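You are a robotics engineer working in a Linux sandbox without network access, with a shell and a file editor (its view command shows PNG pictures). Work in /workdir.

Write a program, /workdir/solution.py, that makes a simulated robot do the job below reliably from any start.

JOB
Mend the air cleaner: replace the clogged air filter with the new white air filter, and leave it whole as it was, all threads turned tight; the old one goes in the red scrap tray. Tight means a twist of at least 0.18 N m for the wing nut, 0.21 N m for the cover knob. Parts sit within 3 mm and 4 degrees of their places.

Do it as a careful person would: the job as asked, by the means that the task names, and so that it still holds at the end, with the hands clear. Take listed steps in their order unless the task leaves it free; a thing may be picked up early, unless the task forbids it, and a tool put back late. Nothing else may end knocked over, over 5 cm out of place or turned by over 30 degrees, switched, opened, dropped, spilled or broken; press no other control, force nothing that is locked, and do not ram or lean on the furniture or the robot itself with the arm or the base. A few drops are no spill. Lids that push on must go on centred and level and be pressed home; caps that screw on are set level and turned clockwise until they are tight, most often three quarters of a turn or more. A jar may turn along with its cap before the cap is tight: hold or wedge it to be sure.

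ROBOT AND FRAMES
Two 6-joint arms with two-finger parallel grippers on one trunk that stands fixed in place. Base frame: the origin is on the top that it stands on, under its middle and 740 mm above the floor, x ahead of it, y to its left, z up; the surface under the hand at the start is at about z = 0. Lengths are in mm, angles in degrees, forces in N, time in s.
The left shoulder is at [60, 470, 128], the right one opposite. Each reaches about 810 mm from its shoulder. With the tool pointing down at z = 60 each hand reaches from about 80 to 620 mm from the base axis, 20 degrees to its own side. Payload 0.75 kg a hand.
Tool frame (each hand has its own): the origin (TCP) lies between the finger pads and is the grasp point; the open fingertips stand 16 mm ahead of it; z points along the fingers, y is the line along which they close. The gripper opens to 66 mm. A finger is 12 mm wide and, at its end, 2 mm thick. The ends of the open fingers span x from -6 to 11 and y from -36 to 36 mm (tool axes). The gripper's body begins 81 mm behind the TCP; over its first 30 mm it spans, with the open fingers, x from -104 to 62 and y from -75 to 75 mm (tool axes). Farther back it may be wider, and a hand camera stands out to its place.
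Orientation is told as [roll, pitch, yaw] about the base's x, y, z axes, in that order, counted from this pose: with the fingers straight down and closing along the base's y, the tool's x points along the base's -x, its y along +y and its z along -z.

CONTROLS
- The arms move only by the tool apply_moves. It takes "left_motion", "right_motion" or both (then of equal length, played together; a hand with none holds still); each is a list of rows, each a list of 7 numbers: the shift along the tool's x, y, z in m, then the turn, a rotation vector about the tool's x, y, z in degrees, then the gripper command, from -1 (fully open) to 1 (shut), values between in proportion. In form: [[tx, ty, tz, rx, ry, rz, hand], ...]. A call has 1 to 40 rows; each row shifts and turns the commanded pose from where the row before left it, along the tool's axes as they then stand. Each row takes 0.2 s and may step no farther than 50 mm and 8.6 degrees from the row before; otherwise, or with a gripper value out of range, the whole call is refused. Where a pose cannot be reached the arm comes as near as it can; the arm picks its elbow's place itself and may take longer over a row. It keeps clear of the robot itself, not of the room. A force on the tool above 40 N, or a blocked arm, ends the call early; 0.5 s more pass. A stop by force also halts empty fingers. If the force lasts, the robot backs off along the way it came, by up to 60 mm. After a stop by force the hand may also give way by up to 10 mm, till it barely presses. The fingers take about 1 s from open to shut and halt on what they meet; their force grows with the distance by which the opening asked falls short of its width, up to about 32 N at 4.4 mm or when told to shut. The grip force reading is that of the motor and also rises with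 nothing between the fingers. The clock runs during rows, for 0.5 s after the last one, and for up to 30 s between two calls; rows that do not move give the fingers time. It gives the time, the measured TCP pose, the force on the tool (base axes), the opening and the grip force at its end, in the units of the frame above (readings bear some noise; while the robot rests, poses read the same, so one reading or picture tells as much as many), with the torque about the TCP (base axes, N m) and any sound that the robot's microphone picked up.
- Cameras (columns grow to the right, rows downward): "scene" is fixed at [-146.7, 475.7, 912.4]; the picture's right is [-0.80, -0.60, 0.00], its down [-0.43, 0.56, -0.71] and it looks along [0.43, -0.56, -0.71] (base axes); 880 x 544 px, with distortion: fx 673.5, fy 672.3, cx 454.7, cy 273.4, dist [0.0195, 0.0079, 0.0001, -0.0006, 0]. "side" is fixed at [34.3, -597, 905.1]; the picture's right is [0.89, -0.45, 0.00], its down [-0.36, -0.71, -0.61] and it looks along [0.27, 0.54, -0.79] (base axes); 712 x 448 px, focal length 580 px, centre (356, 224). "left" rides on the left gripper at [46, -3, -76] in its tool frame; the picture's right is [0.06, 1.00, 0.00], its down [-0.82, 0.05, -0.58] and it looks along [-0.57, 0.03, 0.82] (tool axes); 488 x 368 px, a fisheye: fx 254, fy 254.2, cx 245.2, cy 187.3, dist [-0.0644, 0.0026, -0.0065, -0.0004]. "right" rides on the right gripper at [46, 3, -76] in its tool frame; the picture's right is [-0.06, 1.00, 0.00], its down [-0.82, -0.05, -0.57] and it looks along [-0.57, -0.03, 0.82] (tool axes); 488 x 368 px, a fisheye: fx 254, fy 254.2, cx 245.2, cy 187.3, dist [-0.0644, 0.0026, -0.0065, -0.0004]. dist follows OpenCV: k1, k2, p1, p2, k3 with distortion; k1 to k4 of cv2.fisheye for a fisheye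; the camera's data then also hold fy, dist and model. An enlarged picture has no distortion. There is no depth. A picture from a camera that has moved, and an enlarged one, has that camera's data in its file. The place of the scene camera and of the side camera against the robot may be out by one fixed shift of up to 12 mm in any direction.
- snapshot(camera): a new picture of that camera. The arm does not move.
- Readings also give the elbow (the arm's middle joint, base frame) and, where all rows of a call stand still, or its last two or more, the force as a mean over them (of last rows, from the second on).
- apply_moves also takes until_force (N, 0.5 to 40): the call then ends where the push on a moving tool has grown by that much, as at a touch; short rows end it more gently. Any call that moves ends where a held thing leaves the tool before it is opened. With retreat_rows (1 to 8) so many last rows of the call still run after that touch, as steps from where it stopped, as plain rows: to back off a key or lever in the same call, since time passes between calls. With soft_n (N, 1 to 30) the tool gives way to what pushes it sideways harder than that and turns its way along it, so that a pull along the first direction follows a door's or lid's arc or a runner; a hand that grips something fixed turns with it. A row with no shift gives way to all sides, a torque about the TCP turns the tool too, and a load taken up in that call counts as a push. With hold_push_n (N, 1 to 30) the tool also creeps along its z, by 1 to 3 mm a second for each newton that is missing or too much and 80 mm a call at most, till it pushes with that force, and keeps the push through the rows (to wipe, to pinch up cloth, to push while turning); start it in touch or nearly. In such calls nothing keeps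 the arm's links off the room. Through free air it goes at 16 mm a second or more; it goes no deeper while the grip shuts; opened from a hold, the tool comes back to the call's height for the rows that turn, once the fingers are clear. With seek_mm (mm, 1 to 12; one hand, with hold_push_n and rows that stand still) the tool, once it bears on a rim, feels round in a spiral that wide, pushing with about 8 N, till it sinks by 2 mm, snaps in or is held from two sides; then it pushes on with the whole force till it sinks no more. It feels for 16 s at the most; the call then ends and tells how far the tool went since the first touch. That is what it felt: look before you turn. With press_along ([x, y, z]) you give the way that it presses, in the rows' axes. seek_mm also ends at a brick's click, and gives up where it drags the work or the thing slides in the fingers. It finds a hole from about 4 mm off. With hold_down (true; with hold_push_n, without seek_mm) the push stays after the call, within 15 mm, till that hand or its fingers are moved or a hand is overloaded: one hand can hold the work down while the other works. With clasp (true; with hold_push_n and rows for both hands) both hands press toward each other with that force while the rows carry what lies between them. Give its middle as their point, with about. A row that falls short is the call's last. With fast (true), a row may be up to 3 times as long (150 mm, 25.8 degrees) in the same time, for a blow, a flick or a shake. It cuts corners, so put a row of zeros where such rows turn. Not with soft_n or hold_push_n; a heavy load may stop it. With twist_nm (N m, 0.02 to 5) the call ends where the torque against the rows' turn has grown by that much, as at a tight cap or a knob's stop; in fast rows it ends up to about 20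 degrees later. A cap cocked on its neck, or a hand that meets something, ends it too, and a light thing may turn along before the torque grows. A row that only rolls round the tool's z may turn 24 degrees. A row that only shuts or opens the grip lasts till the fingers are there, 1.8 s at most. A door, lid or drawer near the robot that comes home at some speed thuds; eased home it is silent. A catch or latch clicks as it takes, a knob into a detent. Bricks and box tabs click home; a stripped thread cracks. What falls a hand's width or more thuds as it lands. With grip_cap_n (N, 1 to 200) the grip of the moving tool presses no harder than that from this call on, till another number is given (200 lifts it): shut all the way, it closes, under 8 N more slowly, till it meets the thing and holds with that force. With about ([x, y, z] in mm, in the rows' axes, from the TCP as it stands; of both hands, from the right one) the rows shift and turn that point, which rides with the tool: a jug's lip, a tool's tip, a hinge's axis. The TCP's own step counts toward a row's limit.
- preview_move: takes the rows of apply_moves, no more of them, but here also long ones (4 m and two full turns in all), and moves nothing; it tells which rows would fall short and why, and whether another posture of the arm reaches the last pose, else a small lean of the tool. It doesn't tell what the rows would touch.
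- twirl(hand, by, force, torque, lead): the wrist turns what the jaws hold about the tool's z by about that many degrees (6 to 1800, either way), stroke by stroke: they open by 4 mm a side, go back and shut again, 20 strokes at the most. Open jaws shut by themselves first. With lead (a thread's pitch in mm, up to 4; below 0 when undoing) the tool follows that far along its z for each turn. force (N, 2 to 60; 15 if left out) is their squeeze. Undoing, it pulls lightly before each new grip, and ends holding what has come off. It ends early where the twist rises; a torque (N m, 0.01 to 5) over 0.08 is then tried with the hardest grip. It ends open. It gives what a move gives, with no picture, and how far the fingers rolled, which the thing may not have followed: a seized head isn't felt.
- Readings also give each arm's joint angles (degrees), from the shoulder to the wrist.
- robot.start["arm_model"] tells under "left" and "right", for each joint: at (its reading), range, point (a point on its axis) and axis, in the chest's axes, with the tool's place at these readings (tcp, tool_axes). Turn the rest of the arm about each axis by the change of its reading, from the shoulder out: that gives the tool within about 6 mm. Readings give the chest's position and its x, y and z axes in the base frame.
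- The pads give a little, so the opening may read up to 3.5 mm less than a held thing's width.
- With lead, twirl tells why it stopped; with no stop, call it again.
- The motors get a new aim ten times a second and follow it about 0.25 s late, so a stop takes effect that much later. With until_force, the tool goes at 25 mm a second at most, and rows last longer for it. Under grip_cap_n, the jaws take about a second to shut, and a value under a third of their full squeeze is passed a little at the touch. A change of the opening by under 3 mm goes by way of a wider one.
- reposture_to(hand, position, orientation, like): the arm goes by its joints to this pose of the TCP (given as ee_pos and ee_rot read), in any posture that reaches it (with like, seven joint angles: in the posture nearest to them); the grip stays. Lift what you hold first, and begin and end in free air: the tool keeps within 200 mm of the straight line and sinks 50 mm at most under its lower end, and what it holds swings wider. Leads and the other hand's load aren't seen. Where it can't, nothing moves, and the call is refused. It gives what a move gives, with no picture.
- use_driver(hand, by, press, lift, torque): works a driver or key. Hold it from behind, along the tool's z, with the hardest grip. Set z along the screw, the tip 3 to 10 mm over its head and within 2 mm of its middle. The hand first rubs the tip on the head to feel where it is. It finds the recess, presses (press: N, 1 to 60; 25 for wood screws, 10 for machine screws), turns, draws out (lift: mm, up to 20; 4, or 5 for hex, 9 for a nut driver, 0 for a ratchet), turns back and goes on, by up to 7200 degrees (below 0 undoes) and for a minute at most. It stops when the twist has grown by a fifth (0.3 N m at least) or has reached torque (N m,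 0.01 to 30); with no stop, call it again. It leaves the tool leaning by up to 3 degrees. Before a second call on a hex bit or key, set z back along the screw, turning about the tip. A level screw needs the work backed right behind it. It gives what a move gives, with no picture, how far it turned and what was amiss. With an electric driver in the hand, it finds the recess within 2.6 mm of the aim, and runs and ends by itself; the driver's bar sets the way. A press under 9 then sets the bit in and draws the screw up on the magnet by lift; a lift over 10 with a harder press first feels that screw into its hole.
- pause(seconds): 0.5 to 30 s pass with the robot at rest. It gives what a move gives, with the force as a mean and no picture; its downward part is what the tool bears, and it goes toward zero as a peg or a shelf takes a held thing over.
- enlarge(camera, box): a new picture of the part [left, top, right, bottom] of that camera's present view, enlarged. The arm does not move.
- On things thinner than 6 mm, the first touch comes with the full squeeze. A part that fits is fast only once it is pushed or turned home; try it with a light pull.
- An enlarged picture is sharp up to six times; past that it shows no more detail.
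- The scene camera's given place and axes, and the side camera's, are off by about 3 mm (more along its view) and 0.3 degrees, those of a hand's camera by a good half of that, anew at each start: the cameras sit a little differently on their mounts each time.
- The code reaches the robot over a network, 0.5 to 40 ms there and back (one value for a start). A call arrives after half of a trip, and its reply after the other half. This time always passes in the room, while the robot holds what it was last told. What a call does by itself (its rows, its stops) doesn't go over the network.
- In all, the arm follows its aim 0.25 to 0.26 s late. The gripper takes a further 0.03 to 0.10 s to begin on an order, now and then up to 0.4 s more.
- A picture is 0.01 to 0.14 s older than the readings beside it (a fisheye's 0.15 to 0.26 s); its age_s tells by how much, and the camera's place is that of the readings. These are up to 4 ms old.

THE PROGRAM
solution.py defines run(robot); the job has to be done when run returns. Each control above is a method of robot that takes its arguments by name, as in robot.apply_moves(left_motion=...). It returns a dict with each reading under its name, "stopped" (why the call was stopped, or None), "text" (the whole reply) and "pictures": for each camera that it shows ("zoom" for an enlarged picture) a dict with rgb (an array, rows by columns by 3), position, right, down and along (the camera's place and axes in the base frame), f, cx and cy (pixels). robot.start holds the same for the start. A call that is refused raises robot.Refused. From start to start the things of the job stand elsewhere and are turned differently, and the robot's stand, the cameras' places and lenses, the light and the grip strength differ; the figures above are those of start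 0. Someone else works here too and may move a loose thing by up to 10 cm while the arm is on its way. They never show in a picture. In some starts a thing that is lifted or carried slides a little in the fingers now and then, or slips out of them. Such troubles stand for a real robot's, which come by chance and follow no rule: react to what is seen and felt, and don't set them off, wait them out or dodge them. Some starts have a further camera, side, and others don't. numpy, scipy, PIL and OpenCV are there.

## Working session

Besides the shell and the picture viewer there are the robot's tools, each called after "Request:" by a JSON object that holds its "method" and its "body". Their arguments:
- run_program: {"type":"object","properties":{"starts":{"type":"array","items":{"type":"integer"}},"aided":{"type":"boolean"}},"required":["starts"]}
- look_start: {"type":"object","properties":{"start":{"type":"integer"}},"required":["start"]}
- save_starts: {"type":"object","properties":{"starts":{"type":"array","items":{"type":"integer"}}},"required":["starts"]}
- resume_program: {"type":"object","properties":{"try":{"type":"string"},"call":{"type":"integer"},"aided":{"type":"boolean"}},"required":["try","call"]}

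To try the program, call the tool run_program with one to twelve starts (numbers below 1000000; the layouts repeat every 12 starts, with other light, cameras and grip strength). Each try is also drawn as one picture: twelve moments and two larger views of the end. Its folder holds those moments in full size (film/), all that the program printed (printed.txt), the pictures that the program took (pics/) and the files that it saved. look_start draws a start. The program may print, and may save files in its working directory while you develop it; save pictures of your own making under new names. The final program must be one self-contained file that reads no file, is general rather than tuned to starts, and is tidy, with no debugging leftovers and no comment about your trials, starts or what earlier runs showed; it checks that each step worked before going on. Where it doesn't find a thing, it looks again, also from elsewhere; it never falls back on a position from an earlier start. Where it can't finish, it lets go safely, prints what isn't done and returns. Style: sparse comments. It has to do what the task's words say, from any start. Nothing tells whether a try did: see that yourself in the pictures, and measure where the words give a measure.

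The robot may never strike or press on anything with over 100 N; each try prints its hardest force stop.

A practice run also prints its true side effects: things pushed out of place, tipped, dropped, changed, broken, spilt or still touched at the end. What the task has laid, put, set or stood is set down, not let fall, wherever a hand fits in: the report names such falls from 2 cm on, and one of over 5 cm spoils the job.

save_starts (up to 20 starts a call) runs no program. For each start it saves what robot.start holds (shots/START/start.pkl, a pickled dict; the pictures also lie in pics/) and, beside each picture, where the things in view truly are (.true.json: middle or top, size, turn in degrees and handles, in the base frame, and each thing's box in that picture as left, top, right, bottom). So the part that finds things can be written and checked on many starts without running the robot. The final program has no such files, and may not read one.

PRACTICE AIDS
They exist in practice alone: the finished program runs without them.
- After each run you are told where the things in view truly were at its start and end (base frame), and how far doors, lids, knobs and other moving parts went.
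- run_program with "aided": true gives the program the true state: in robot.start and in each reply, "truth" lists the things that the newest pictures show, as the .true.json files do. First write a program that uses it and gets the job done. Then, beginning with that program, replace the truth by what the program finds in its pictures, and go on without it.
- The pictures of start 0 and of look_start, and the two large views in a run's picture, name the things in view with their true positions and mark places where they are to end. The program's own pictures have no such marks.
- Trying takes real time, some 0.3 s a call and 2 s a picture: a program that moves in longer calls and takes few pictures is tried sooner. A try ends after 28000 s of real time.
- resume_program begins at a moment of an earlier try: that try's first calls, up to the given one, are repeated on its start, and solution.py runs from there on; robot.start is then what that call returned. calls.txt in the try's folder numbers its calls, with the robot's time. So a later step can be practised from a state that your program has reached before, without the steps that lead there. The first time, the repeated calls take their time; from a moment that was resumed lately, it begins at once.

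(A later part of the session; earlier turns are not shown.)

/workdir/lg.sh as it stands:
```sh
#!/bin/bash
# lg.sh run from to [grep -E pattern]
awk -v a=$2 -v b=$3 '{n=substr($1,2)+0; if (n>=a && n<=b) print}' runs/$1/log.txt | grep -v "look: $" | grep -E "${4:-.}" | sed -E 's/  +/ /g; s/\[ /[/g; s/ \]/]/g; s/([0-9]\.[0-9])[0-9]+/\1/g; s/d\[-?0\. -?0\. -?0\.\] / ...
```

View /workdir/pics/m.png

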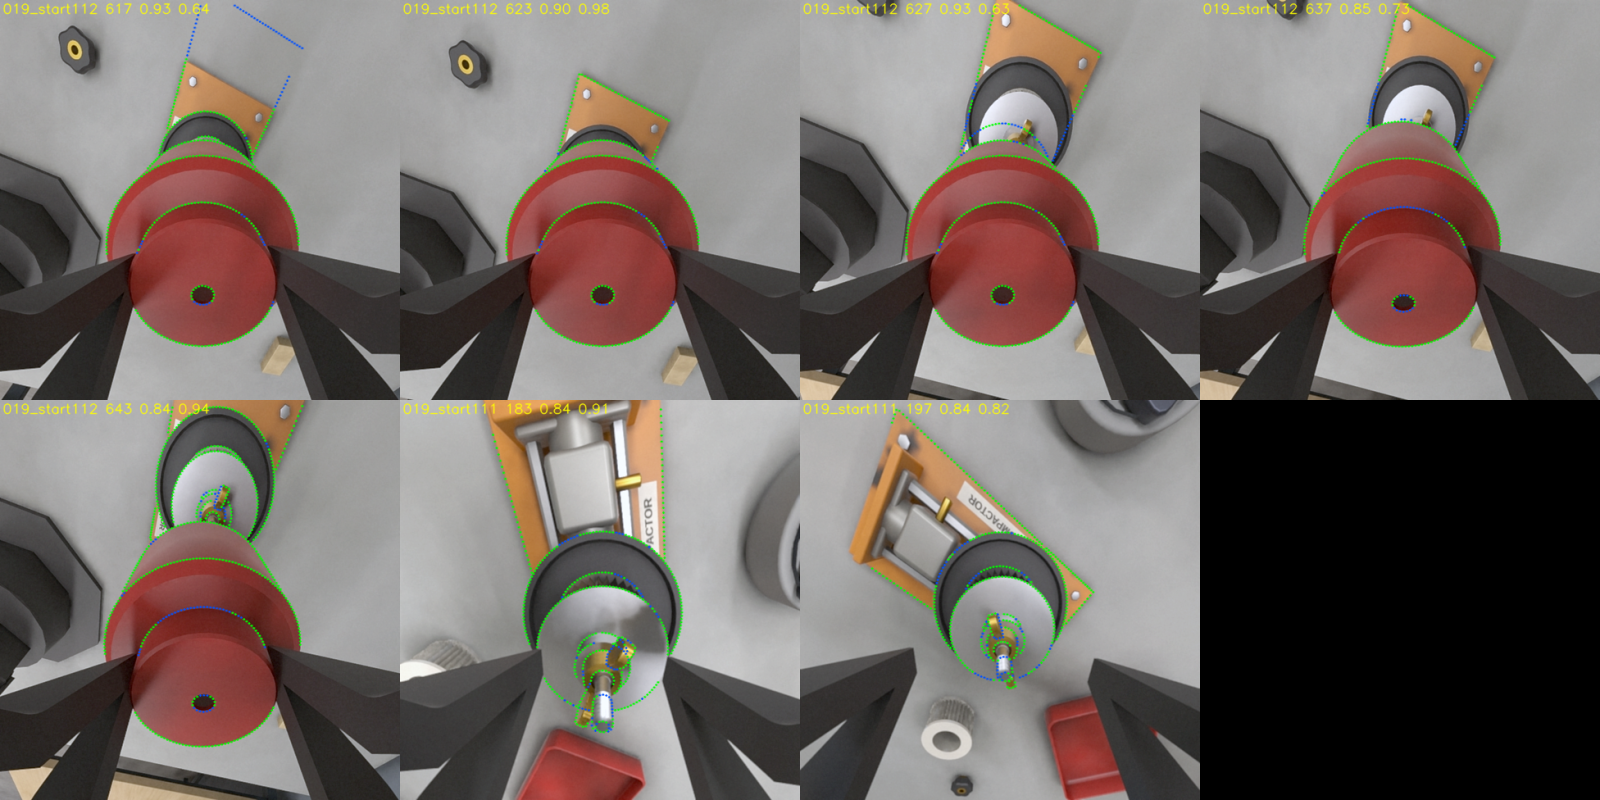

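```bash
cd /workdir && cat src/e_job.py
```

```text
# ---------------------------------------------------------------- the job

@dataclass(eq=False)
class Part:
    name: str
    shape: list
    seat: float = 0         # height of its foot in the cleaner
    hold: float = 0         # height of the TCP above its foot
    width: float = 0        # between the fingers
    clear: float = OPEN     # opening of the fingers that clears it
    period: float = 0       # angle after which it is gripped alike; 0 if round
    bore: float = 0         # height above its foot at which its hole meets the stud
    pitch: float = 0
    thread: float = 0       # how far it rises before its thread lets go
    torque: float = 0       # what the wrist must read when it is tight, friction included
    white: bool = None      # tells the two filters apart
    frame: np.ndarray = None

    @property
    def height(self):
        return max(points[:, 2].max() for points, _ in self.shape)

    @property
    def radius(self):
        return max(norm(points[:, :2]).max() for points, _ in self.shape)

    def yaws(self, step):
        return np.arange(0, self.period or 1, step)

    def match(self, view, guess, slack, reach=16):
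        match = fit(view, self.shape, guess, slack, reach)
        if self.white is not None:
            top = view.pick(view.image, view.project(carry(match.frame, revolve((21, self.height)))))
            if self.white != (np.median(top) > 0.73 * np.percentile(view.image[::4, ::4], 75)):
                return Match(guess, 0.0)
        return match


BENCH = ((-60, -600), (600, 600))
WORK_RANGE = 565.0
# Below this height a loose thing may be in the way.
TALLEST = 100.0
# The middle of the fingers lies this far from the TCP along the tool's x.
PAD = 2.0


class Job:
    def __init__(self, robot):
        self.robot = robot
        self.hands = [Hand(robot, side) for side in ("left", "right")]
        self.new = Part("new filter", NEW_FILTER, seat=72, hold=44, width=54, white=True)
        self.old = Part("clogged filter", OLD_FILTER, seat=72, hold=44, width=54, white=False)
        self.plate = Part("filter plate", PLATE, seat=122, hold=22, width=22, clear=40)
        self.nut = Part("wing nut", NUT, seat=135, hold=21, width=15, clear=46, period=180,
                        pitch=1.25, thread=7.5, torque=0.33)
        self.cover = Part("cover", COVER, seat=72, hold=90, width=51, bore=85)
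        self.knob = Part("cover knob", KNOB, seat=160, hold=22, width=28, clear=44, period=60,
                         pitch=1.0, thread=7.0, torque=0.37)
        self.tray = Part("scrap tray", TRAY, period=180)
        fittings = [self.plate, self.nut, self.cover, self.knob]
        self.mounted = [self.old, *fittings]
        self.todo = [*((self.remove, part) for part in fittings[::-1]), (self.scrap, self.old),
                     *((self.install, part) for part in (self.new, *fittings))]
        self.relief = Relief()
        self.cleaner = self.worker = self.fallen = None

    # ---- finding things

    def overviews(self):
        """Pictures of the bench, each with a way to make views: from the fixed cameras, then from the hands."""
        for camera in ("scene", "side"):
            if camera in self.robot.start["pictures"]:
                picture = self.robot.snapshot(camera=camera)["pictures"][camera]
                gains = white_balance(picture["rgb"])
                yield camera, picture, lambda shot: View(shot, gains, camera_pose(shot))
        for swing_in, reach in ((65, 330), (30, 260), (95, 280)):
            for hand in self.hands:
                yaw = -swing_in * np.sign(hand.shoulder[1])
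                self.travel(hand, upright(hand.shoulder * [1, 1, 0], yaw) @ pose((reach, 0, 320), DOWN))
                hand.rest()
                yield hand.side, self.robot.snapshot(camera=hand.side)["pictures"][hand.side], hand.view

    def search(self, part, step, wanted=None):
        """Where on the bench a part stands. Any other place is preferred to the one where it was missed."""
        corners = np.vstack([points for points, _ in part.shape])
        slack, found = (10, 10, 3, 0.5, 0.5, 8), []
        for camera, picture, make_view in self.overviews():
            view = make_view(picture)
            guesses = scan(view, part.shape, BENCH, step, part.yaws(15), wanted, 6)
            matches = [part.match(view, guess, slack, 8) for guess in guesses]
            for rank in np.argsort([0.04 * rank - match.quality for rank, match in enumerate(matches)])[:3]:
                guess = matches[rank].frame
                pixels = view.project(carry(guess, corners))
                middle, half = (pixels.min(0) + pixels.max(0)) / 2, np.ptp(pixels, axis=0).max() * 0.6 + 35
                box = np.clip([middle - half, middle + half], 0, view.size).astype(int).ravel().tolist()
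                zoom = make_view(self.robot.enlarge(camera=camera, box=box)["pictures"]["zoom"])
                match = part.match(zoom, guess, slack, 4 * zoom.focal[0] / view.focal[0])
                if match.quality > FAIR:
                    found.append(upright(match.frame[:3, 3] * [1, 1, 0], bearing(match.frame[:3, 0])))
                    if part.frame is None or apart(found[-1], part.frame) > 25:
                        return found[-1]
        if found:
            return found[0]
        raise Failure(f"the {part.name} was not found")

    def find(self, part):
        part.frame = self.search(part, np.clip(part.radius / 8, 2.5, 9), RED if part in (self.tray, self.cover) else None)

    def assembly(self, unsure=None):
        """The cleaner's shape as it now stands."""
        shape = list(BASE)
        for part in self.mounted:
            if part not in self.in_hand():
                frame = upright(UP * part.seat) if part.frame is None else inverse(self.cleaner) @ part.frame
                shape += placed(blank(part.shape) if part is unsure else part.shape, frame)
        return shape if self.knob in self.mounted else shape + STUD

    def observe(self, hand, unsure=None):
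        """Looks at the cleaner, and so learns where the hand truly is."""
        view, shape = hand.look(), self.assembly(unsure)
        match = fit(view, shape, self.cleaner, (3, 3, 3, 1, 1, 1), 12)
        if match.quality < GOOD:
            eye = pose(view.frame[:3, 3])
            guesses = [eye @ pose(rotation=turn(tilt)) @ inverse(eye) @ self.cleaner
                       for tilt in block(range(-9, 10, 3), range(-9, 10, 3), [0])]
            match = best_fit(view, shape, [match.frame, *guesses], (15, 15, 10, 4, 4, 6), 20)
        if match.quality < FAIR:
            raise Mishap("the cleaner was not recognised")
        hand.correct(view, self.cleaner @ inverse(match.frame))
        return view

    def inspect(self, hand, part):
        """Measures the topmost part on the stud. Returns how well it was seen."""
        view = self.observe(hand, unsure=part)
        if part is not self.knob:
            stud = revolve((3, part.frame[2, 3] + 0.6 * part.height), (3, STUD_TIP))
            view.hide(placed([Piece(stud, None)], self.cleaner))
        slack = (1, 1, 3, 1, 1, 10) if part.pitch else (2, 2, 3, 2, 2, 10)
        match = fit(view, part.shape, part.frame, slack, 12)
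        if match.quality < SURE:
            guesses = [self.on_stud(part.seat + gap, yaw) for gap in (0, 4, 8) for yaw in part.yaws(15)]
            match = best([match, best_fit(view, part.shape, guesses, slack)])
        if match.quality >= FAIR:
            part.frame = match.frame
        return match.quality

    def gap(self, hand, part):
        """How far the topmost part stands above its seat."""
        if self.inspect(hand, part) < FAIR:
            raise Mishap(f"the {part.name} was not seen on the stud")
        return part.frame[2, 3] - part.seat

    def spot(self, view, part, span):
        """The best match for a part that stands on the bench within span of where it was."""
        for other in self.loose():
            if apart(other.frame, part.frame) > other.radius:
                view.hide(placed(other.shape, other.frame))
        slack = (8, 8, 4, 2, 2, 10)
        match = part.match(view, part.frame, slack)
        if match.quality < SURE:
            area = part.frame[:2, 3] + [[-span], [span]]
            guesses = scan(view, part.shape, area, np.clip(part.radius / 9, 2, 7), part.yaws(15))
            match = best(part.match(view, guess, slack) for guess in [match.frame, *guesses])
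        return match

    def sight(self, hand, part):
        """Brings the hand over a part on the bench and measures where it is."""
        lowest = max(part.hold, part.height + 16) + (hand.part.hold if hand.part else 0) + 20
        for _ in range(3):
            for height, span in ((lowest + part.radius / 2, 40), (lowest + 130, 125)):
                if hand.distance(part.frame[:3, 3]) > WORK_RANGE + 25:
                    raise Mishap(f"the {part.name} is out of the {hand.side} hand's reach")
                self.travel(hand, shifted(self.grip_on_bench(hand, part), UP * (height - part.hold)))
                match = self.spot(hand.look(), part, span)
                if match.quality > GOOD:
                    moved = apart(match.frame, part.frame)
                    part.frame = match.frame
                    if span < 100 and moved < 30:
                        return
                    break
            else:
                self.retreat(hand)
                self.find(part)
        raise Mishap(f"the {part.name} was not seen from near")

    def survey(self):
        for camera in ("scene", "side"):
            picture = self.robot.start["pictures"].get(camera)
            if picture:
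                self.relief.carve(View(picture, white_balance(picture["rgb"]), camera_pose(picture)))
        self.cleaner = self.search(Part("air cleaner", self.assembly(), period=360), 7, RED)
        for part in self.mounted:
            part.frame = self.cleaner @ upright(UP * part.seat)
        self.find(self.new)
        self.find(self.tray)
        self.worker = self.nearest(self.cleaner)
        self.calibrate(self.worker)

    def calibrate(self, hand):
        """Looks all round from over the cleaner, to learn where the hand truly is and where there is room."""
        for wrist in (0, -120, 120):
            self.travel(hand, self.over_cleaner(hand, 235, wrist))
            self.observe(hand)
            self.relief.carve(hand.view(self.robot.snapshot(camera=hand.side)["pictures"][hand.side]))

    # ---- getting about

    def nearest(self, frame):
        return min(self.hands, key=lambda hand: hand.distance(frame[:3, 3]))

    def other(self, hand):
        return self.hands[hand is self.hands[0]]

    def in_hand(self):
        return [hand.part for hand in self.hands]

    def loose(self):
        parts = (self.tray, self.new, self.old, self.plate, self.nut, self.cover, self.knob)
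        return [part for part in parts if part.frame is not None and part not in self.mounted + self.in_hand()]

    def heights(self, margin, without=None):
        shapes = [placed(part.shape, part.frame) for part in self.loose() if part is not without]
        if self.cleaner is not None:
            shapes.append(placed(self.assembly(), self.cleaner))
        return self.relief.heights(sum(shapes, []), margin)

    def travel(self, hand, target):
        """Goes to the target over whatever lies between, with the other hand out of the way."""
        if target is not hand.home and apart(self.other(hand).pose, self.other(hand).home) > 40:
            self.retreat(self.other(hand))
        start, end = hand.pose[:3, 3], target[:3, 3]
        foot = -hand.part.hold if hand.part else -16
        if apart(hand.pose, target) > 25 or abs(hand.wrist_at(target) - hand.wrist) > 30:
            underside = revolve((0, foot), (20, foot), (40, foot), (60, 15), (80, 45), (100, 81), (128, 81), n=24)
            swept = np.linspace(start, end, 40)[:, None] * [1, 1, 0] + underside
            level = np.clip((self.heights(10)(swept) - underside[:, 2]).max() + 20, TALLEST - foot, 300)
            if start[2] < level - 3:
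                hand.move(shifted(hand.pose, UP * (level - start[2])))
            above = shifted(target, UP * max(0, max(level, start[2] - 60) - end[2]))
            hand.turn_to(above)
            hand.move(above)
        unsure = min(TALLEST - foot, hand.pose[2, 3]) - end[2]
        hand.move(shifted(target, UP * max(unsure, 0)))
        if unsure > 0 and hand.feel(-unsure, force=8):
            self.relief.occupy(end, 40, TALLEST)
            hand.rise(40)
            raise Mishap(f"something is in the {hand.side} hand's way")

    def retreat(self, hand):
        self.travel(hand, hand.home)

    def on_stud(self, height, yaw=0.0):
        return upright(self.cleaner[:3, 3] + UP * height, yaw)

    def over_cleaner(self, hand, height, wrist=None):
        """A tool pose on the stud's axis, by default with the camera where it sees most of the base."""
        heading = bearing(self.cleaner[:3, 3] - hand.shoulder)
        if wrist is None:
            wrist = np.clip(wrap(heading - bearing(self.cleaner[:3, 1])), -110, 110)
        return self.on_stud(height, heading - wrist) @ pose(rotation=DOWN)

    def hover(self, hand, part):
        """Brings the open hand over the topmost part on the stud."""
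        hand.opening = OPEN
        self.travel(hand, self.over_cleaner(hand, max(part.frame[2, 3] + part.height + 40, STUD_TIP + 25)))

    def grips(self, hand, part, frame):
        """The tool poses, within the wrist's range, that grip a part at this frame."""
        options = [frame @ upright(UP * part.hold, yaw) @ pose((PAD, 0, 0), DOWN)
                   for yaw in np.arange(0, 360, part.period or 15)]
        return [grip for grip in options if abs(hand.wrist_at(grip)) < 160]

    def crowding(self, hulls, without=None):
        """How deep the points of each hull lie in or near things."""
        return sum(weight * np.clip(self.heights(margin, without)(hulls) - hulls[..., 2], 0, 30).sum(-1)
                   for margin, weight in ((0, 4), (15, 1.5), (35, 0.5)))

    def roomiest(self, hand, tools, without=None):
        crowding = self.crowding(np.array([carry(tool, HAND_HULL) for tool in tools]), without)
        return tools[np.argmin(crowding + [abs(hand.wrist_at(tool)) / 10 for tool in tools])]

    def grip_on_bench(self, hand, part):
        return self.roomiest(hand, self.grips(hand, part, upright(part.frame[:3, 3], bearing(part.frame[:3, 0]))), part)

    def free_place(self, part, hands, near):
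        """A bare place on the bench where these hands can set a part down and take it up again."""
        places = block(np.arange(100, 490, 10), np.arange(-500, 510, 10), [0])
        for hand in hands:
            places = places[(hand.distance(places) > 220) & (hand.distance(places) < WORK_RANGE)]
        places = places[self.heights(part.radius + 5)(places) == 0]
        if not len(places):
            raise Failure(f"there is no room to set the {part.name} down")
        hulls = [carry(upright(UP * part.hold, yaw) @ pose(rotation=DOWN), HAND_HULL) for yaw in range(0, 360, 15)]
        cost = norm(places - near) + 0.3 * hands[0].distance(places)
        cost += self.crowding(places[:, None, None] + hulls).min(1)
        cost += sum(120 * (self.heights(part.radius + margin)(places) > 0) for margin in (15, 25, 40))
        # The strip that both hands reach is kept free for passing parts over.
        cost += 100 * (self.other(hands[0]).distance(places) < WORK_RANGE + 70)
        return places[np.argmin(cost)]

    # ---- handling parts

    def grip(self, hand, part, target):
        """Closes on a part from wherever the open hand stands over it."""
        if hand.pose[2, 3] > target[2, 3] + 5:
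            above = target @ pose(-UP * (part.height + 22 - part.hold))
            hand.opening = part.clear
            hand.turn_to(above)
            hand.approach(above)
            hand.feel(target[2, 3] - hand.pose[2, 3], force=8, way=target[:3, 2])
            if hand.pose[2, 3] > target[2, 3] + 4:
                hand.rise(30)
                raise Mishap(f"the fingers did not get round the {part.name}")
        else:
            hand.turn_to(target)
            if norm(change_between(hand.pose, target) * [1, 1, 0.7, 0.5, 0.5, 0.1]) > 1.5:
                hand.approach(target, 0.9)
        if not hand.close_on(part):
            hand.rise(30)
            raise Mishap(f"the fingers missed the {part.name}")

    def pick_up(self, hand, part):
        hand.opening = OPEN
        self.sight(hand, part)
        self.grip(hand, part, self.grip_on_bench(hand, part))
        hand.rise(20)

    def set_down(self, hand, place):
        part = hand.part
        options = [hand.tool_for(upright(place, yaw)) for yaw in range(0, 360, 15)]
        tool = self.roomiest(hand, [option for option in options if abs(hand.wrist_at(option)) < 150])
        yaw = bearing((tool @ hand.grasp)[:3, 0])
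        self.travel(hand, shifted(tool, UP * 45))
        hand.look()
        hand.approach(hand.tool_for(upright(place + UP * 22, yaw)), 2.5)
        if not hand.feel(-50) or hand.held[2, 3] > place[2] + 14:
            self.relief.occupy(place, 30, 30)
            hand.rise(30)
            raise Mishap(f"the {part.name} did not come to stand")
        hand.release()
        hand.rise(part.height - part.hold + 45)

    def fetch(self, hand, part):
        """Gets a loose part into this hand; the other hand brings it over if it is out of reach."""
        helper = self.other(hand)
        if part not in self.in_hand() and hand.distance(part.frame[:3, 3]) > WORK_RANGE:
            self.pick_up(helper, part)
        if helper.part is part:
            self.set_down(helper, self.free_place(part, [hand, helper], part.frame[:3, 3] * [1, 0, 0]))
        if hand.part is not part:
            self.pick_up(hand, part)

    def grip_on_stud(self, hand, part, wrist):
        """Grips the topmost part with the wrist as near to this angle as can be."""
        frame = part.frame
        if tilt_of(frame) < 6:
            centre = self.cleaner[:3, 3] if part.pitch else carry(frame, UP * part.hold)
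            frame = upright([*centre[:2], frame[2, 3]], bearing(frame[:3, 0]))
        grips = self.grips(hand, part, frame)
        self.grip(hand, part, min(grips, key=lambda grip: abs(hand.wrist_at(grip) - wrist)))

    def undo(self, hand, part, turns):
        while turns > 0:
            self.grip_on_stud(hand, part, WRIST_SPAN)
            angle = WRIST_SPAN + hand.wrist
            hand.roll(-angle, rise=angle / 360 * part.pitch)
            hand.release()
            self.gap(hand, part)
            turns -= (angle - 25 * (part is self.nut)) / 360

    def take_off(self, part):
        """Lifts the topmost part off the stud, undoing its thread first if it has one."""
        hand = self.worker
        self.hover(hand, part)
        gap = self.gap(hand, part)
        if part.pitch:
            self.undo(hand, part, max(part.thread - max(gap, 0), 0) / part.pitch + 0.5)
        for force in (8, 11, 14):
            self.grip_on_stud(hand, part, hand.wrist_at(self.over_cleaner(hand, 0)))
            hand.rise(4)
            if not hand.feel(10, force):
                break
            hand.rise(-4)
            hand.release()
            self.gap(hand, part)
            self.undo(hand, part, 1 if part.pitch else 0)
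        else:
            raise Mishap(f"the {part.name} does not come off")
        hand.rise(STUD_TIP + 18 - hand.held[2, 3])
        self.mounted.remove(part)

    def line_up(self, hand, height, yaw, tolerance):
        """Brings the held part's foot to this height and its hole onto the stud's axis."""
        for _ in range(4):
            hand.approach(hand.tool_for(self.on_stud(height, yaw)), 0.4)
            self.observe(hand)
            if apart(hand.held @ pose(UP * hand.part.bore), self.cleaner) < tolerance and tilt_of(hand.held) < 1.2:
                break

    def put_on(self, part):
        """Lowers the held part over the stud till it rests."""
        hand = self.worker
        yaw = bearing((self.over_cleaner(hand, 0) @ hand.grasp)[:3, 0])
        self.travel(hand, hand.tool_for(self.on_stud(STUD_TIP + 25, yaw)))
        self.observe(hand)
        if part.bore:
            self.line_up(hand, STUD_TIP + 7, yaw, 3)
        height = STUD_TIP + 7 - part.bore
        for _ in range(4):
            self.line_up(hand, height, yaw, 0.6)
            hand.feel(part.seat - height - 12)
            if hand.held[2, 3] < part.seat + part.thread + 2.5:
                hand.release()
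                self.mounted.append(part)
                return
            hand.move(hand.tool_for(self.on_stud(height + 5, yaw)))
        raise Mishap(f"the {part.name} does not go onto the stud")

    def tighten(self, part):
        """Screws a part down. Returns the torque that it held, or 0 if it never came tight."""
        hand = self.worker
        turns = self.gap(hand, part) / part.pitch + 3
        while turns > 0:
            self.grip_on_stud(hand, part, -WRIST_SPAN)
            hand.rise(-2)
            angle = WRIST_SPAN - hand.wrist
            stopped = hand.roll(angle, rise=-angle / 360 * part.pitch, rate=10, twist_nm=part.torque - 0.05)
            torque = hand.twist_to(part.torque) if stopped else 0
            hand.release()
            if torque >= part.torque:
                return torque
            hand.rise(2)
            self.gap(hand, part)
            turns -= angle / 360
        return 0

    # ---- the steps; each goes on from whatever state a mishap has left

    def remove(self, part):
        hand = self.worker
        if part in self.mounted:
            self.take_off(part)
        if hand.part:
            self.set_down(hand, self.free_place(part, [hand], self.cleaner[:3, 3]))

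    def scrap(self, part):
        if part in self.mounted:
            self.take_off(part)
        hand = self.worker
        if hand.distance(self.tray.frame[:3, 3]) > WORK_RANGE:
            hand = self.nearest(self.tray.frame)
        self.fetch(hand, part)
        self.sight(hand, self.tray)
        self.set_down(hand, self.tray.frame[:3, 3] + 4 * UP)
        self.sight(hand, part)
        self.sight(hand, self.tray)
        inside = np.abs(inverse(self.tray.frame) @ part.frame)[:3, 3]
        if (inside > (40, 55, 14)).any():
            raise Mishap(f"the {part.name} is not in the tray")

    def install(self, part):
        hand = self.worker
        if part in self.mounted:
            self.hover(hand, part)
        else:
            self.fetch(hand, part)
            self.put_on(part)
        torque = self.tighten(part) if part.pitch else 0
        hand.rise(30)
        self.hover(hand, part)
        off = np.hypot(self.gap(hand, part), apart(part.frame, self.cleaner))
        if torque < part.torque or off > 2.5 or tilt_of(part.frame) > 3:
            self.take_off(part)
            raise Mishap(f"the {part.name} did not sit right")
        print(f"{part.name}: {off:.1f} mm off its seat" + (f", tight at {torque:.2f} N m" if torque else ""))

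    def recover(self):
        """Lets go of what is on the stud, and finds a part that has slipped out of the fingers."""
        for hand in self.hands:
            part = hand.part
            if hand.slipped:
                hand.rest(1.0)
                hand.girth, hand.slipped = hand.width, False
                on_stud = apart(hand.pose, self.cleaner) < 15 and hand.pose[2, 3] < STUD_TIP + 16
                if hand.width < 2 or on_stud:
                    hand.release()
                    hand.rise(25)
                    self.fallen = hand, part
            elif part in self.mounted:
                hand.feel(part.seat - hand.held[2, 3] - 5)
                hand.release()
        if self.fallen:
            self.locate(*self.fallen)
            self.fallen = None

    def locate(self, hand, part):
        """Looks for a fallen part on the stud, then on the bench."""
        yaw = bearing(part.frame[:3, 0])
        below = upright(part.frame[:3, 3] * [1, 1, 0], yaw)
        if apart(below, self.cleaner) < 25:
            part.frame = self.on_stud(part.seat + 10, yaw)
            self.mounted = [*(other for other in self.mounted if other is not part), part]
            self.hover(hand, part)
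            if self.inspect(hand, part) > GOOD:
                return
            self.mounted.remove(part)
        part.frame = below
        if apart(below, self.cleaner) < 130:
            self.retreat(hand)
            self.find(part)
        self.sight(hand if hand.distance(part.frame[:3, 3]) < WORK_RANGE else self.other(hand), part)

    def persist(self, step, *args):
        for _ in range(6):
            try:
                self.recover()
                return step(*args)
            except Mishap as mishap:
                print(f"Trying again: {mishap}")
        raise Failure("too many tries went wrong")

    def mend(self):
        if self.worker is None:
            self.persist(self.survey)
        while self.todo:
            self.persist(*self.todo[0])
            del self.todo[0]

    def withdraw(self):
        """Sets down what is held and takes the hands clear."""
        for hand in self.hands:
            with suppress(Failure, Mishap, self.robot.Refused):
                if hand.part and not hand.slipped and hand.part not in self.mounted:
                    self.set_down(hand, self.free_place(hand.part, [hand], hand.pose[:3, 3]))
            with suppress(Mishap, self.robot.Refused):
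                if hand.part and not hand.slipped:
                    hand.feel(-hand.held[2, 3] - 10)
            if hand.part:
                hand.release()
        for hand in self.hands:
            with suppress(Mishap, self.robot.Refused):
                self.retreat(hand)


def run(robot):
    job = Job(robot)
    try:
        job.mend()
    except (Failure, robot.Refused) as failure:
        print(f"Stopped: {failure}.")
        print("Not done:", ", ".join(f"{step.__name__} the {part.name}" for step, part in job.todo))
    job.withdraw()
```

```bash
cd /workdir && cat devtail.py && W=220 ./lg.sh 019_start112 0 60 | head -70
```

```text
# ================================================================ development only
import sys, time, pickle, traceback, os, zlib
np.set_printoptions(precision=2, suppress=True, linewidth=200)
_print = print
_L = {"n": 0, "t": 0, "truth": {}, "views": 0}
def log(*a):
    with open("log.txt", "a") as f: _print(f"[{_L['n']} {_L['t']:.0f}]", *a, file=f)
def show(F): return f"{F[:3,3]} tilt {np.degrees(F[:2,2])} yaw {bearing(F[:3,0]):.1f}"
_TN = {"new filter": "white air filter", "clogged filter": "clogged air filter", "cover": "air cleaner cover", "scrap tray": "red scrap tray"}
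def tru(part):
    t = _L["truth"].get(_TN.get(part.name, part.name))
    if not t or "centre" not in t: return ""
    return f"TRUE {t['centre'][:2]} foot {t['foot_top_z'][0]} yaw {t['yaw']} tilt {t['tilt']}"
class Proxy:
    def __init__(s, r): s.r = r; s.start = r.start; s.Refused = r.Refused
    def __getattr__(s, name):
        def call(**kw):
            rep = getattr(s.r, name)(**kw); _L["n"] += 1; _L["t"] = rep.get("t", _L["t"]); _L["rep"] = rep
            for t in rep.get("truth") or []: _L["truth"][t["name"]] = t
            if name == "apply_moves":
                k = "left" if "left_motion" in kw else "right"; rows = np.array(kw[k + "_motion"])
                g = {a: b for a, b in kw.items() if "motion" not in a}
                log(f"      {k[0]} {len(rows)} rows d{rows[:,:3].sum(0)*1000} r{rows[:,5].sum():.0f} {g or ''} p{rep[k+'_ee_pos']} q6 {rep[k+'_joint angles'][-1]} F{rep[k+'_force']} T{rep[k+'_ft_torque'][2]*100:.0f} w{rep[k+'_gripper_width']}", rep["stopped"] or "",
                    "")
            odd = [l for l in rep.get("text", "").split("\n") if any(x in l.lower() for x in ("sound", "heard", "short", "click", "thud", "crack"))]
            if odd: log("NOTE", *odd)
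            return rep
        return call
_fit = fit
_best = best
def best(ms):
    ms = list(ms); m = _best(ms); _L["q"] = f"q{m.quality*100:.0f} view {_L['n']} (best of {len(ms)})"; return m
def _cur(): return _L.get("view")
def _wrap(cls, name, after=None):
    f = getattr(cls, name)
    def g(self, *a, **k):
        d = [x.name if isinstance(x, Part) else x.side if isinstance(x, Hand) else "" if isinstance(x, (np.ndarray, list, View)) else x for x in a]
        if after is None: log(f"> {name}", *d)
        r = f(self, *a, **k)
        if after: log(f"  {name}:", after(self, r, *a))
        return r
    g.__name__ = name; setattr(cls, name, g)
def _keep(view, shape, m, kind):
    if not hasattr(view, "id"):
        _L["views"] += 1; view.id = _L["n"]
    os.makedirs("fits", exist_ok=True)
    _L.setdefault("fits", {}).setdefault(view.id, []).append(([(np.float32(a), b) for a, b in shape], m.frame, m.quality, np.packbits(view.hidden), view.frame))
    pickle.dump(dict(fits=_L["fits"][view.id], focal=view.focal, centre=view.centre, truth=dict(_L["truth"]), image=cv2.imencode(".png", np.uint8(np.clip(view.image + .5, 0, 255)))[1]), open(f"fits/{view.id:04d}.pkl", "wb"))
    _L["q"] = f"q{m.quality*100:.0f} view {view.id}"
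def fit(view, shape, guess, slack, reach=16):
    m = _fit(view, shape, guess, slack, reach)
    if reach != 8: _keep(view, shape, m, "fit")
    return m
def best_fit(view, shape, guesses, slack, reach=16):
    m = max((_fit(view, shape, g, slack, reach) for g in guesses), key=lambda m: m.quality); _keep(view, shape, m, "best"); _L["q"] += " (wide)"; return m
for _n in ("take_off", "remove", "install", "scrap", "fetch", "pick_up", "put_on", "undo", "sight", "find", "retreat", "set_down", "locate", "withdraw"): _wrap(Job, _n)
_wrap(Job, "search", lambda s, r, *a: f"{a[0].name} {show(r)} {_L['q']}")
_wrap(Job, "observe", lambda s, r, h, *a: f"err {h.error} {_L['q']}" + (f" held {show(inverse(s.cleaner) @ h.pose @ h.grasp)}" if h.part else ""))
_wrap(Job, "inspect", lambda s, r, h, p, *a: f"{p.name} {show(inverse(s.cleaner) @ p.frame)} {_L['q']} {tru(p)}")
_wrap(Job, "spot", lambda s, r, v, p, *a: f"{p.name} {show(r.frame)} {_L['q']} {tru(p)}")
_wrap(Job, "calibrate", lambda s, r, h: f"eye shifts {np.array(h.eye_shifts).round(1).tolist()} err {h.error}")
_wrap(Job, "free_place", lambda s, r, *a: r)
_wrap(Hand, "look", lambda s, r: f"in hand {show(inverse(s.grasp))} {_L['q']} {tru(s.part)}" if s.part else "")
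_wrap(Hand, "approach", lambda s, r, t, *a: f"miss {change_between(s.pose, t)} lag {s.lag}")
_wrap(Hand, "feel", lambda s, r, *a: f"{r} z {s.pose[2,3]:.1f}" + (f" foot {s.held[2,3]:.1f}" if s.part else ""))
_wrap(Hand, "twist_to", lambda s, r, *a: f"{r:.2f}")
_wrap(Job, "tighten", lambda s, r, p: f"{p.name} {r:.2f}")
def print(*a): log("PRINT", *a); _print(*a)
_PARTS = ("new", "old", "plate", "nut", "cover", "knob", "tray")
_HF = ("aim", "home", "reading", "opening", "width", "twist", "eye", "eye_shifts", "gains", "error", "lag", "grasp", "girth", "slipped")
def _dump(j):
    nm = {id(getattr(j, n)): n for n in _PARTS}; st = {k: v for k, v in j.robot.start.items() if k not in ("text", "truth")}
    st["pictures"] = {c: {**p, "rgb": None} for c, p in st["pictures"].items()}
    d = dict(start=st, frames={n: getattr(j, n).frame for n in _PARTS}, mounted=[nm[id(p)] for p in j.mounted], top=np.int16(j.relief.top), cleaner=j.cleaner, worker=j.hands.index(j.worker), todo=len(j.todo),
             hands=[{**{f: getattr(h, f) for f in _HF}, "part": nm.get(id(h.part))} for h in j.hands], n=_L["n"], fallen=j.fallen and (j.hands.index(j.fallen[0]), nm[id(j.fallen[1])]))
    os.makedirs("states", exist_ok=True); open(f"states/{_L['n']:04d}.z", "wb").write(zlib.compress(pickle.dumps(d)))
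_recover, _init = Job.recover, Job.__init__
def _rec(j):
    if j.worker: _dump(j)
    _recover(j)
Job.recover = _rec
def _ini(j, robot):
    d = pickle.loads(zlib.decompress(_STATE)) if "_STATE" in globals() else None
    if d: robot.start = d["start"]
    _init(j, robot)
    if not d: return
    for n in _PARTS: getattr(j, n).frame = d["frames"][n]
    j.mounted = [getattr(j, n) for n in d["mounted"]]; j.relief.top = np.float64(d["top"]); j.cleaner = d["cleaner"]; j.worker = j.hands[d["worker"]]; j.todo = j.todo[-d["todo"]:]
    for h, s in zip(j.hands, d["hands"]): vars(h).update(s, part=s["part"] and getattr(j, s["part"]))
    j.fallen = d["fallen"] and (j.hands[d["fallen"][0]], getattr(j, d["fallen"][1])); _L["n"] = d["n"]
Job.__init__ = _ini
_run = run
def run(robot):
    t0 = time.process_time()
    try:
        (experiment if "experiment" in globals() else _run)(Proxy(robot))
    except Exception:
        log(traceback.format_exc()); _print(traceback.format_exc().strip().split("\n")[-1][:200])
    _print("calls", _L["n"], "t", _L["t"], "cpu", round(time.process_time() - t0))
[2 0] search: air cleaner [257.0 -270.9 -0.] tilt [0. 0.] yaw -179.8 q57
[2 0] > find new filter
[4 0] search: new filter [376.6 -274.2 0.] tilt [0. 0.] yaw 2.1 q64
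[4 0] > find scrap tray
[6 0] search: scrap tray [271.4 97.8 0.] tilt [0. 0.] yaw 0.2 q86
[7 7] r 7 d[4.4 200.3 59.8] r-45 p[256.9,-272.1,273.9] q6 0.5 F[0.4,0.6,2.5] T-5 w65.9 
[8 8] r 2 d[0. 0. 37.2] p[258.3,-271.2,236.5] q6 0.2 F[1.3,1.8,2.4] T-3 w65.9 
[10 9] observe: err [-8.4 10.4 3.2 2.6 2.1 -1.8] q66 (wide)
[12 14] r 1 d[-0.5 -1.0 -22.7] p[257.2,-272.6,255.2] q6 0.2 F[-2.3,-4.1,-3.5] T2 w65.9 
[13 16] r 6 r-125 p[257.6,-272.7,256.3] q6 -123.7 F[-3.4,-2.7,-3.8] T3 w65.9 
[14 17] r 1 d[8.9 8.6 0.1] r3 p[265.8,-281.1,256.7] q6 -122.5 F[1.5,1.2,1.6] T3 w65.9 
[15 18] r 1 d[-1.2 -0.9 25.9] p[266.7,-281.0,231.9] q6 -122.0 F[3.1,2.3,2.5] T2 w65.9 
[17 19] observe: err [-8.4 10.3 2.8 2.6 2.2 -1.9] q65
[19 20] r 1 d[1.7 -0.2 -11.3] p[266.2,-282.1,238.9] q6 -122.0 F[-0.5,-1.4,-2.7] T1 w65.9 
[20 23] r 11 r240 p[266.6,-282.2,241.2] q6 118.1 F[-1.6,-3.2,-2.9] T3 w65.9 
[21 24] r 1 d[0.1 -1.3 -0.0] p[265.9,-280.6,241.2] q6 117.8 F[2.7,3.3,1.8] T-1 w65.9 
[22 24] r 1 d[0.6 -0.2 10.9] p[266.2,-280.5,230.3] q6 117.8 F[3.6,5.0,2.2] T-3 w65.9 
[24 25] observe: err [-8.3 9.9 2.8 2.6 2.1 -2.0] q75
[25 25] calibrate: eye shifts [[-0.3,0.4,1.1],[-0.3,0.4,1.0],[-0.3,0.4,1.1]] err [-8.3 9.9 2.8 2.6 2.1 -2.0]
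[25 25] > remove cover knob
[25 25] > take_off cover knob
[26 27] r 2 d[1.1 -0.2 13.9] r-10 p[266.4,-280.7,219.0] q6 108.0 F[1.8,2.2,3.1] T-3 w65.9 
[28 28] observe: err [-8.1 10.6 2.6 2.5 2.1 -2.2] q82
[28 28] inspect: cover knob [-0.1 -0.0 160.2] tilt [0.6 -0.7] yaw -29.8 q96 TRUE [260.0,-280.0] foot 160.0 yaw -90.0 tilt 0
[28 28] > undo right cover knob 7.2
[29 29] r 2 r24 p[266.5,-280.7,217.3] q6 132.1 F[2.1,2.5,2.9] T0 w44.1 
[30 30] r 5 d[-1.8 -0.9 17.6] p[265.6,-282.6,199.7] q6 132.9 F[3.2,3.4,3.0] T-1 w44.1 
[31 32] r 5 d[-1.1 -0.3 -0.8] p[266.1,-284.7,200.4] q6 132.1 F[3.3,3.0,2.0] T-2 w44.1 
[32 34] r 5 d[1.1 -0.8 -0.2] p[265.0,-283.4,201.7] q6 132.2 F[3.2,3.4,2.6] T1 w44.1 
[33 35] r 5 d[-0.1 0.1 1.1] p[265.6,-283.5,200.8] q6 132.1 F[2.0,2.4,2.2] T-5 w44.1 
[33 35] approach: miss [-0.3 -0.0 -0.2 -0.2 0.0 -0.] lag [-1.4 -0.1 -0.3 0.6 0.2 -0.1]
[34 37] r 6 d[0.6 -0.7 21.2] {'until_force': 8} p[265.3,-284.4,181.8] q6 132.1 F[0.6,0.8,3.3] T0 w44.1 
[35 38] r 2 d[0.0 -0.0 2.2] {'until_force': 8} p[265.4,-284.3,180.0] q6 132.1 F[0.3,0.2,3.1] T-2 w44.1 
[35 38] feel: False z 182.6
[36 39] r 1 p[264.9,-284.1,179.1] q6 132.2 F[-1.2,0.5,6.8] T1 w26.5 
[37 42] r 13 d[0. -0. -0.8] r-288 p[263.0,-282.4,179.5] q6 -154.3 F[-2.0,-0.7,5.9] T-4 w26.5 
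[38 43] r 1 p[264.2,-283.1,179.5] q6 -155.0 F[2.2,2.1,2.5] T-3 w43.7 
[40 44] observe: err [-8.0 10.4 2.3 2.6 2.2 -2.5] q80
[40 44] inspect: cover knob [-0.0 0.0 161.1] tilt [-1.3 -0.4] yaw -103.3 q90 TRUE [260.0,-280.0] foot 161.0 yaw -163.0 tilt 0
[41 48] r 14 r301 p[265.1,-284.7,179.1] q6 145.5 F[0.1,0.2,-0.7] T1 w43.7 
[42 49] r 5 d[-0.0 -0.9 -2.7] p[263.5,-283.7,181.7] q6 146.2 F[1.1,2.2,1.3] T-3 w43.7 
[43 51] r 5 d[0.6 0.9 0.8] p[264.5,-283.2,182.6] q6 146.1 F[0.7,0.9,3.9] T-3 w43.7 
[44 52] r 5 d[0.0 0.0 1.7] p[264.8,-283.4,180.9] q6 145.9 F[0.0,0.2,2.0] T-3 w43.7 
[44 52] approach: miss [-0.2 0.0 -0.0 -0.0 0.0 -0.1] lag [-0.4 0.1 -2.9 -0.0 0.4 0.0]
[45 53] r 1 p[264.7,-283.7,180.5] q6 145.8 F[-2.7,-2.5,5.0] T-2 w26.5 
[46 57] r 14 d[-0. -0. -0.8] r-301 p[263.2,-282.1,181.1] q6 -154.4 F[-1.0,0.4,6.3] T-4 w26.5 
[47 58] r 1 p[264.7,-283.2,180.8] q6 -155.0 F[0.1,1.1,2.7] T-2 w43.7 
[49 59] observe: err [-7.9 10.3 2.4 2.5 2.1 -2.4] q80
[49 59] inspect: cover knob [0.0 -0.1 161.9] tilt [-1.5 -0.] yaw -162.9 q89 TRUE [260.0,-280.0] foot 162.0 yaw 137.0 tilt 0
[50 62] r 14 r301 p[265.3,-284.3,180.2] q6 145.1 F[0.8,0.9,1.0] T0 w43.7 
[51 64] r 5 d[0.0 -0.2 0.2] p[265.1,-283.3,181.7] q6 145.5 F[0.8,2.2,3.3] T-4 w43.7 
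[51 64] approach: miss [-0.5 0.0 -0.2 0.3 -0.1 -0.1] lag [-1.0 0.1 -3.1 0.3 0.3 -0.0]
[52 65] r 1 p[264.8,-283.5,181.5] q6 145.3 F[3.0,3.4,7.1] T-2 w26.5 
[53 68] r 14 d[0. -0. -0.8] r-300 p[263.3,-282.0,182.1] q6 -154.1 F[-1.1,0.3,4.7] T-1 w26.5 
[54 69] r 1 p[264.5,-282.7,182.0] q6 -154.5 F[0.2,1.5,3.5] T-1 w43.7 
[56 70] observe: err [-8.0 10.2 2.4 2.6 2.2 -2.4] q80
[56 70] inspect: cover knob [0.0 -0.0 162.7] tilt [-1.4 -0.0] yaw 136.9 q91 TRUE [260.0,-280.0] foot 162.0 yaw 77.0 tilt 0
[57 74] r 14 r301 p[265.1,-284.4,181.5] q6 145.8 F[1.6,1.1,1.4] T-1 w43.7 
[58 75] r 1 p[264.6,-284.1,181.5] q6 146.2 F[1.7,0.5,2.3] T-6 w26.5 
[59 79] r 14 d[0. 0. -0.8] r-301 p[262.6,-282.2,182.4] q6 -154.4 F[-2.3,-0.8,1.7] T-8 w26.5 
[60 80] r 1 p[263.8,-283.2,182.3] q6 -154.8 F[-1.2,-0.3,-0.5] T-2 w43.7 
```

```bash
cd /workdir && for r in runs/019_* runs/018_* runs/017_*; do echo -n "$r: "; grep -m1 "search: air cleaner" $r/log.txt 2>/dev/null | cut -c1-150 || echo; done; ls runs/019_start112 runs/019_start112/pics | head -30; cat shots/4/pics/000_scene.true.json | head -60
```

```text
runs/019_start108: [2 0]   search: air cleaner [ 259.31 -273.36   -0.  ] tilt [0. 0.] yaw -0.1 q66 view 2
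runs/019_start109: [2 0]   search: air cleaner [153.84 -82.59  -0.  ] tilt [0. 0.] yaw -0.4 q69 view 2
runs/019_start110: [2 0]   search: air cleaner [   5.52 -120.83   -0.  ] tilt [0. 0.] yaw -0.1 q62 view 2
runs/019_start111: [2 0]   search: air cleaner [159.02  21.14  -0.  ] tilt [0. 0.] yaw -0.2 q73 view 2
runs/019_start112: [2 0]   search: air cleaner [ 257.03 -270.94   -0.  ] tilt [0. 0.] yaw -179.8 q57 view 2
runs/019_start113: [2 0]   search: air cleaner [  10.2 -170.    -0. ] tilt [0. 0.] yaw -0.4 q61 view 2
runs/019_start114: [2 0]   search: air cleaner [260.94  29.85  -0.  ] tilt [0. 0.] yaw -0.2 q61 view 2
runs/019_start115: [2 0]   search: air cleaner [263.52  23.81  -0.  ] tilt [0. 0.] yaw -0.5 q68 view 2
runs/019_start116: [2 0]   search: air cleaner [  66.46 -176.93   -0.  ] tilt [0. 0.] yaw -0.0 q66 view 2
runs/019_start117: [2 0]   search: air cleaner [ 111.51 -177.04   -0.  ] tilt [0. 0.] yaw -0.3 q70 view 2
runs/019_start118: [2 0]   search: air cleaner [267.75  27.59  -0.  ] tilt [0. 0.] yaw -0.1 q70 view 2
runs/019_start119: [2 0]   search: air cleaner [270.66 -94.55  -0.  ] tilt [0. 0.] yaw 0.1 q48 view 2
runs/018_start7: runs/017_start1: [2 0]   search: air cleaner [166.73 -73.69   0.  ] tilt [0. 0.] yaw -0.5 q66/262 view 2
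runs/017_start10: [2 0]   search: air cleaner [248.28  13.44   0.  ] tilt [0. 0.] yaw -0.1 q67/254 view 2
runs/017_start11: [2 0]   search: air cleaner [267.27 -77.64   0.  ] tilt [0. 0.] yaw -0.2 q65/317 view 2
runs/017_start2: [2 0]   search: air cleaner [   7.62 -121.44   -0.  ] tilt [0. 0.] yaw -0.1 q62/311 view 2
runs/017_start24: [2 0]   search: air cleaner [ 260.37 -286.24    0.  ] tilt [0. 0.] yaw 0.4 q60/237 view 2
runs/017_start3: [2 0]   search: air cleaner [159.25  25.5   -0.  ] tilt [0. 0.] yaw -179.7 q59/255 view 2
runs/017_start4: [2 0]   search: air cleaner [ 260.7  -291.93   -0.  ] tilt [0. 0.] yaw -0.3 q68/258 view 2
runs/017_start5: [2 0]   search: air cleaner [  11.77 -184.12   -0.  ] tilt [0. 0.] yaw 0.0 q68/351 view 2
runs/017_start6: [2 0]   search: air cleaner [264.69  23.63  -0.  ] tilt [0. 0.] yaw -0.2 q67/256 view 2
runs/017_start7: [2 0]   search: air cleaner [267.37  20.19   0.  ] tilt [0. 0.] yaw -0.3 q69/266 view 2
runs/017_start8: [2 0]   search: air cleaner [  62.55 -179.18   -0.  ] tilt [0. 0.] yaw -0.3 q61/299 view 2
runs/017_start9: [2 0]   search: air cleaner [ 112.79 -184.59    0.  ] tilt [0. 0.] yaw -0.2 q66/339 view 2
runs/019_start112:
calls.txt
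film
film.png
fits
log.txt
pics
printed.txt
solution.py
states

runs/019_start112/pics:
000_left.json
000_left.png
000_right.json
000_right.png
000_scene.json
000_scene.png
000_side.json
000_side.png
001_scene.json
001_scene.png
002_zoom.json
002_zoom.png
003_scene.json
003_scene.png
004_zoom.json
004_zoom.png
005_scene.json
005_scene.png
{"time_s": 0.0, "things": [{"name": "white air filter", "centre": [378.0, -284.0, 25.0], "size": [54.0, 54.0, 50.0], "yaw": -173.0, "tilt": 0, "foot_top_z": [0.0, 50.0], "box": [452, 225, 478, 259]}, {"name": "air cleaner cover", "centre": [260.0, -280.0, 116.0], "size": [79.0, 79.0, 88.0], "yaw": -90.0, "tilt": 0, "foot_top_z": [72.0, 160.0], "box": [496, 203, 538, 254]}, {"name": "cover knob", "centre": [260.0, -280.0, 170.0], "size": [32.0, 28.0, 21.0], "yaw": -90.0, "tilt": 0, "foot_top_z": [160.0, 181.0], "box": [511, 197, 527, 212]}, {"name": "red scrap tray", "top": [280.0, 100.0, 4.0], "size": [140.0, 110.0], "yaw": -90.0}, {"name": "beige paver", "centre": [520.0, -530.0, 12.0], "size": [82.0, 40.0, 24.0], "yaw": -82.0, "tilt": 0, "foot_top_z": [0.0, 24.0], "box": [442, 159, 467, 186]}]}
```

```bash
cd /workdir && cat sv.py lg.sh ed.py; python3 sv.py h400 c4 019_start112 2 10 17 24 019_start108 2 10 17 24
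```

```text
"""sv.py run id... : overlays of the fits of these views"""
from dv import *
def loadfit(run,i):
    d=pickle.load(open(f'/workdir/runs/{run}/fits/{int(i):04d}.pkl','rb'))
    im=cv2.imdecode(d['image'],1); v=View(dict(rgb=im,f=d['focal'][0],fy=d['focal'][1],cx=d['centre'][0]+.5,cy=d['centre'][1]+.5),1.0,np.eye(4))
    d['fits']=[([Piece(np.float64(a),b) for a,b in s],F,q,np.unpackbits(h)[:im.shape[0]*im.shape[1]].reshape(im.shape[:2]),vf) for s,F,q,h,vf in d['fits']]
    return v,d
def draw(run,i,scale=1,crop=None):
    v,d=loadfit(run,i); im=cv2.resize((255*(v.image/255)**.75).astype(np.uint8),None,fx=scale,fy=scale,interpolation=cv2.INTER_CUBIC)
    last={}
    for f in d['fits']: last[len(f[0]),len(f[0][0][0])]=f
    for s,F,q,h,vf in last.values():
        v.hidden=h; v.frame=vf; p,px,n,c=model_edges(v,s,F)
        if not len(p): continue
        o,st=nearest_edges(v,px,n,c,3)
        for u,oo,ss in zip(px,o,st): cv2.circle(im,tuple(int(x) for x in ((u+.5)*scale-.5)*8),6,(0,255,0) if abs(oo)<1 and ss>1.5 else (0,80,255),-1,cv2.LINE_AA,3)
    if crop: im=im[int(crop[1]*scale):int(crop[3]*scale),int(crop[0]*scale):int(crop[2]*scale)].copy()
    cv2.putText(im,f"{run} {i} "+' '.join(f'{f[2]:.2f}' for f in last.values()),(3,16),0,.55,(255,255,0),1,cv2.LINE_AA)
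    return im
if __name__=='__main__':
    ims=[];sc=1;crop=None;h=400;cols=4
    for a in sys.argv[1:]:
        if 'start' in a: run=a
        elif a=='z': sc=2; crop=(124,220,364,460); h=480
        elif a[0]=='h': h=int(a[1:])
        elif a[0]=='c': cols=int(a[1:])
        else: ims.append(draw(run,a,sc,crop))
    sheet(ims,cols,h)
#!/bin/bash
# lg.sh run from to [grep -E pattern]
awk -v a=$2 -v b=$3 '{n=substr($1,2)+0; if (n>=a && n<=b) print}' runs/$1/log.txt | grep -v "look: $" | grep -E "${4:-.}" | sed -E 's/  +/ /g; s/\[ /[/g; s/ \]/]/g; s/([0-9]\.[0-9])[0-9]+/\1/g; s/d\[-?0\. -?0\. -?0\.\] //; s/ r-?0 / /; s/ view [0-9]+//; s/stopped in row ([0-9]+) \([a-z]+ hand\): /STOP\1 /; s/; the commanded pose.*//; s/, /,/g; s/ rows//' | cut -c1-${W:-170}
def sub(f,*pairs):
    p='/workdir/'+f; s=open(p).read()
    for a,b in zip(pairs[::2],pairs[1::2]):
        assert s.count(a)==1,(s.count(a),a); s=s.replace(a,b)
    open(p,'w').write(s)
def between(f,a,b,new):
    p='/workdir/'+f; s=open(p).read(); i=s.index(a); j=s.index(b,i+1) if b else len(s); open(p,'w').write(s[:i]+new+s[j:])Traceback (most recent call last):
  File "/workdir/sv.py", line 27, in <module>
    else: ims.append(draw(run,a,sc,crop))
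                     ~~~~^^^^^^^^^^^^^^^
  File "/workdir/sv.py", line 9, in draw
    v,d=loadfit(run,i); im=cv2.resize((255*(v.image/255)**.75).astype(np.uint8),None,fx=scale,fy=scale,interpolation=cv2.INTER_CUBIC)
        ~~~~~~~^^^^^^^
  File "/workdir/sv.py", line 4, in loadfit
    d=pickle.load(open(f'/workdir/runs/{run}/fits/{int(i):04d}.pkl','rb'))
                  ~~~~^^^^^^^^^^^^^^^^^^^^^^^^^^^^^^^^^^^^^^^^^^^^^^^^^^^
FileNotFoundError: [Errno 2] No such file or directory: '/workdir/runs/019_start108/fits/0017.pkl'
```

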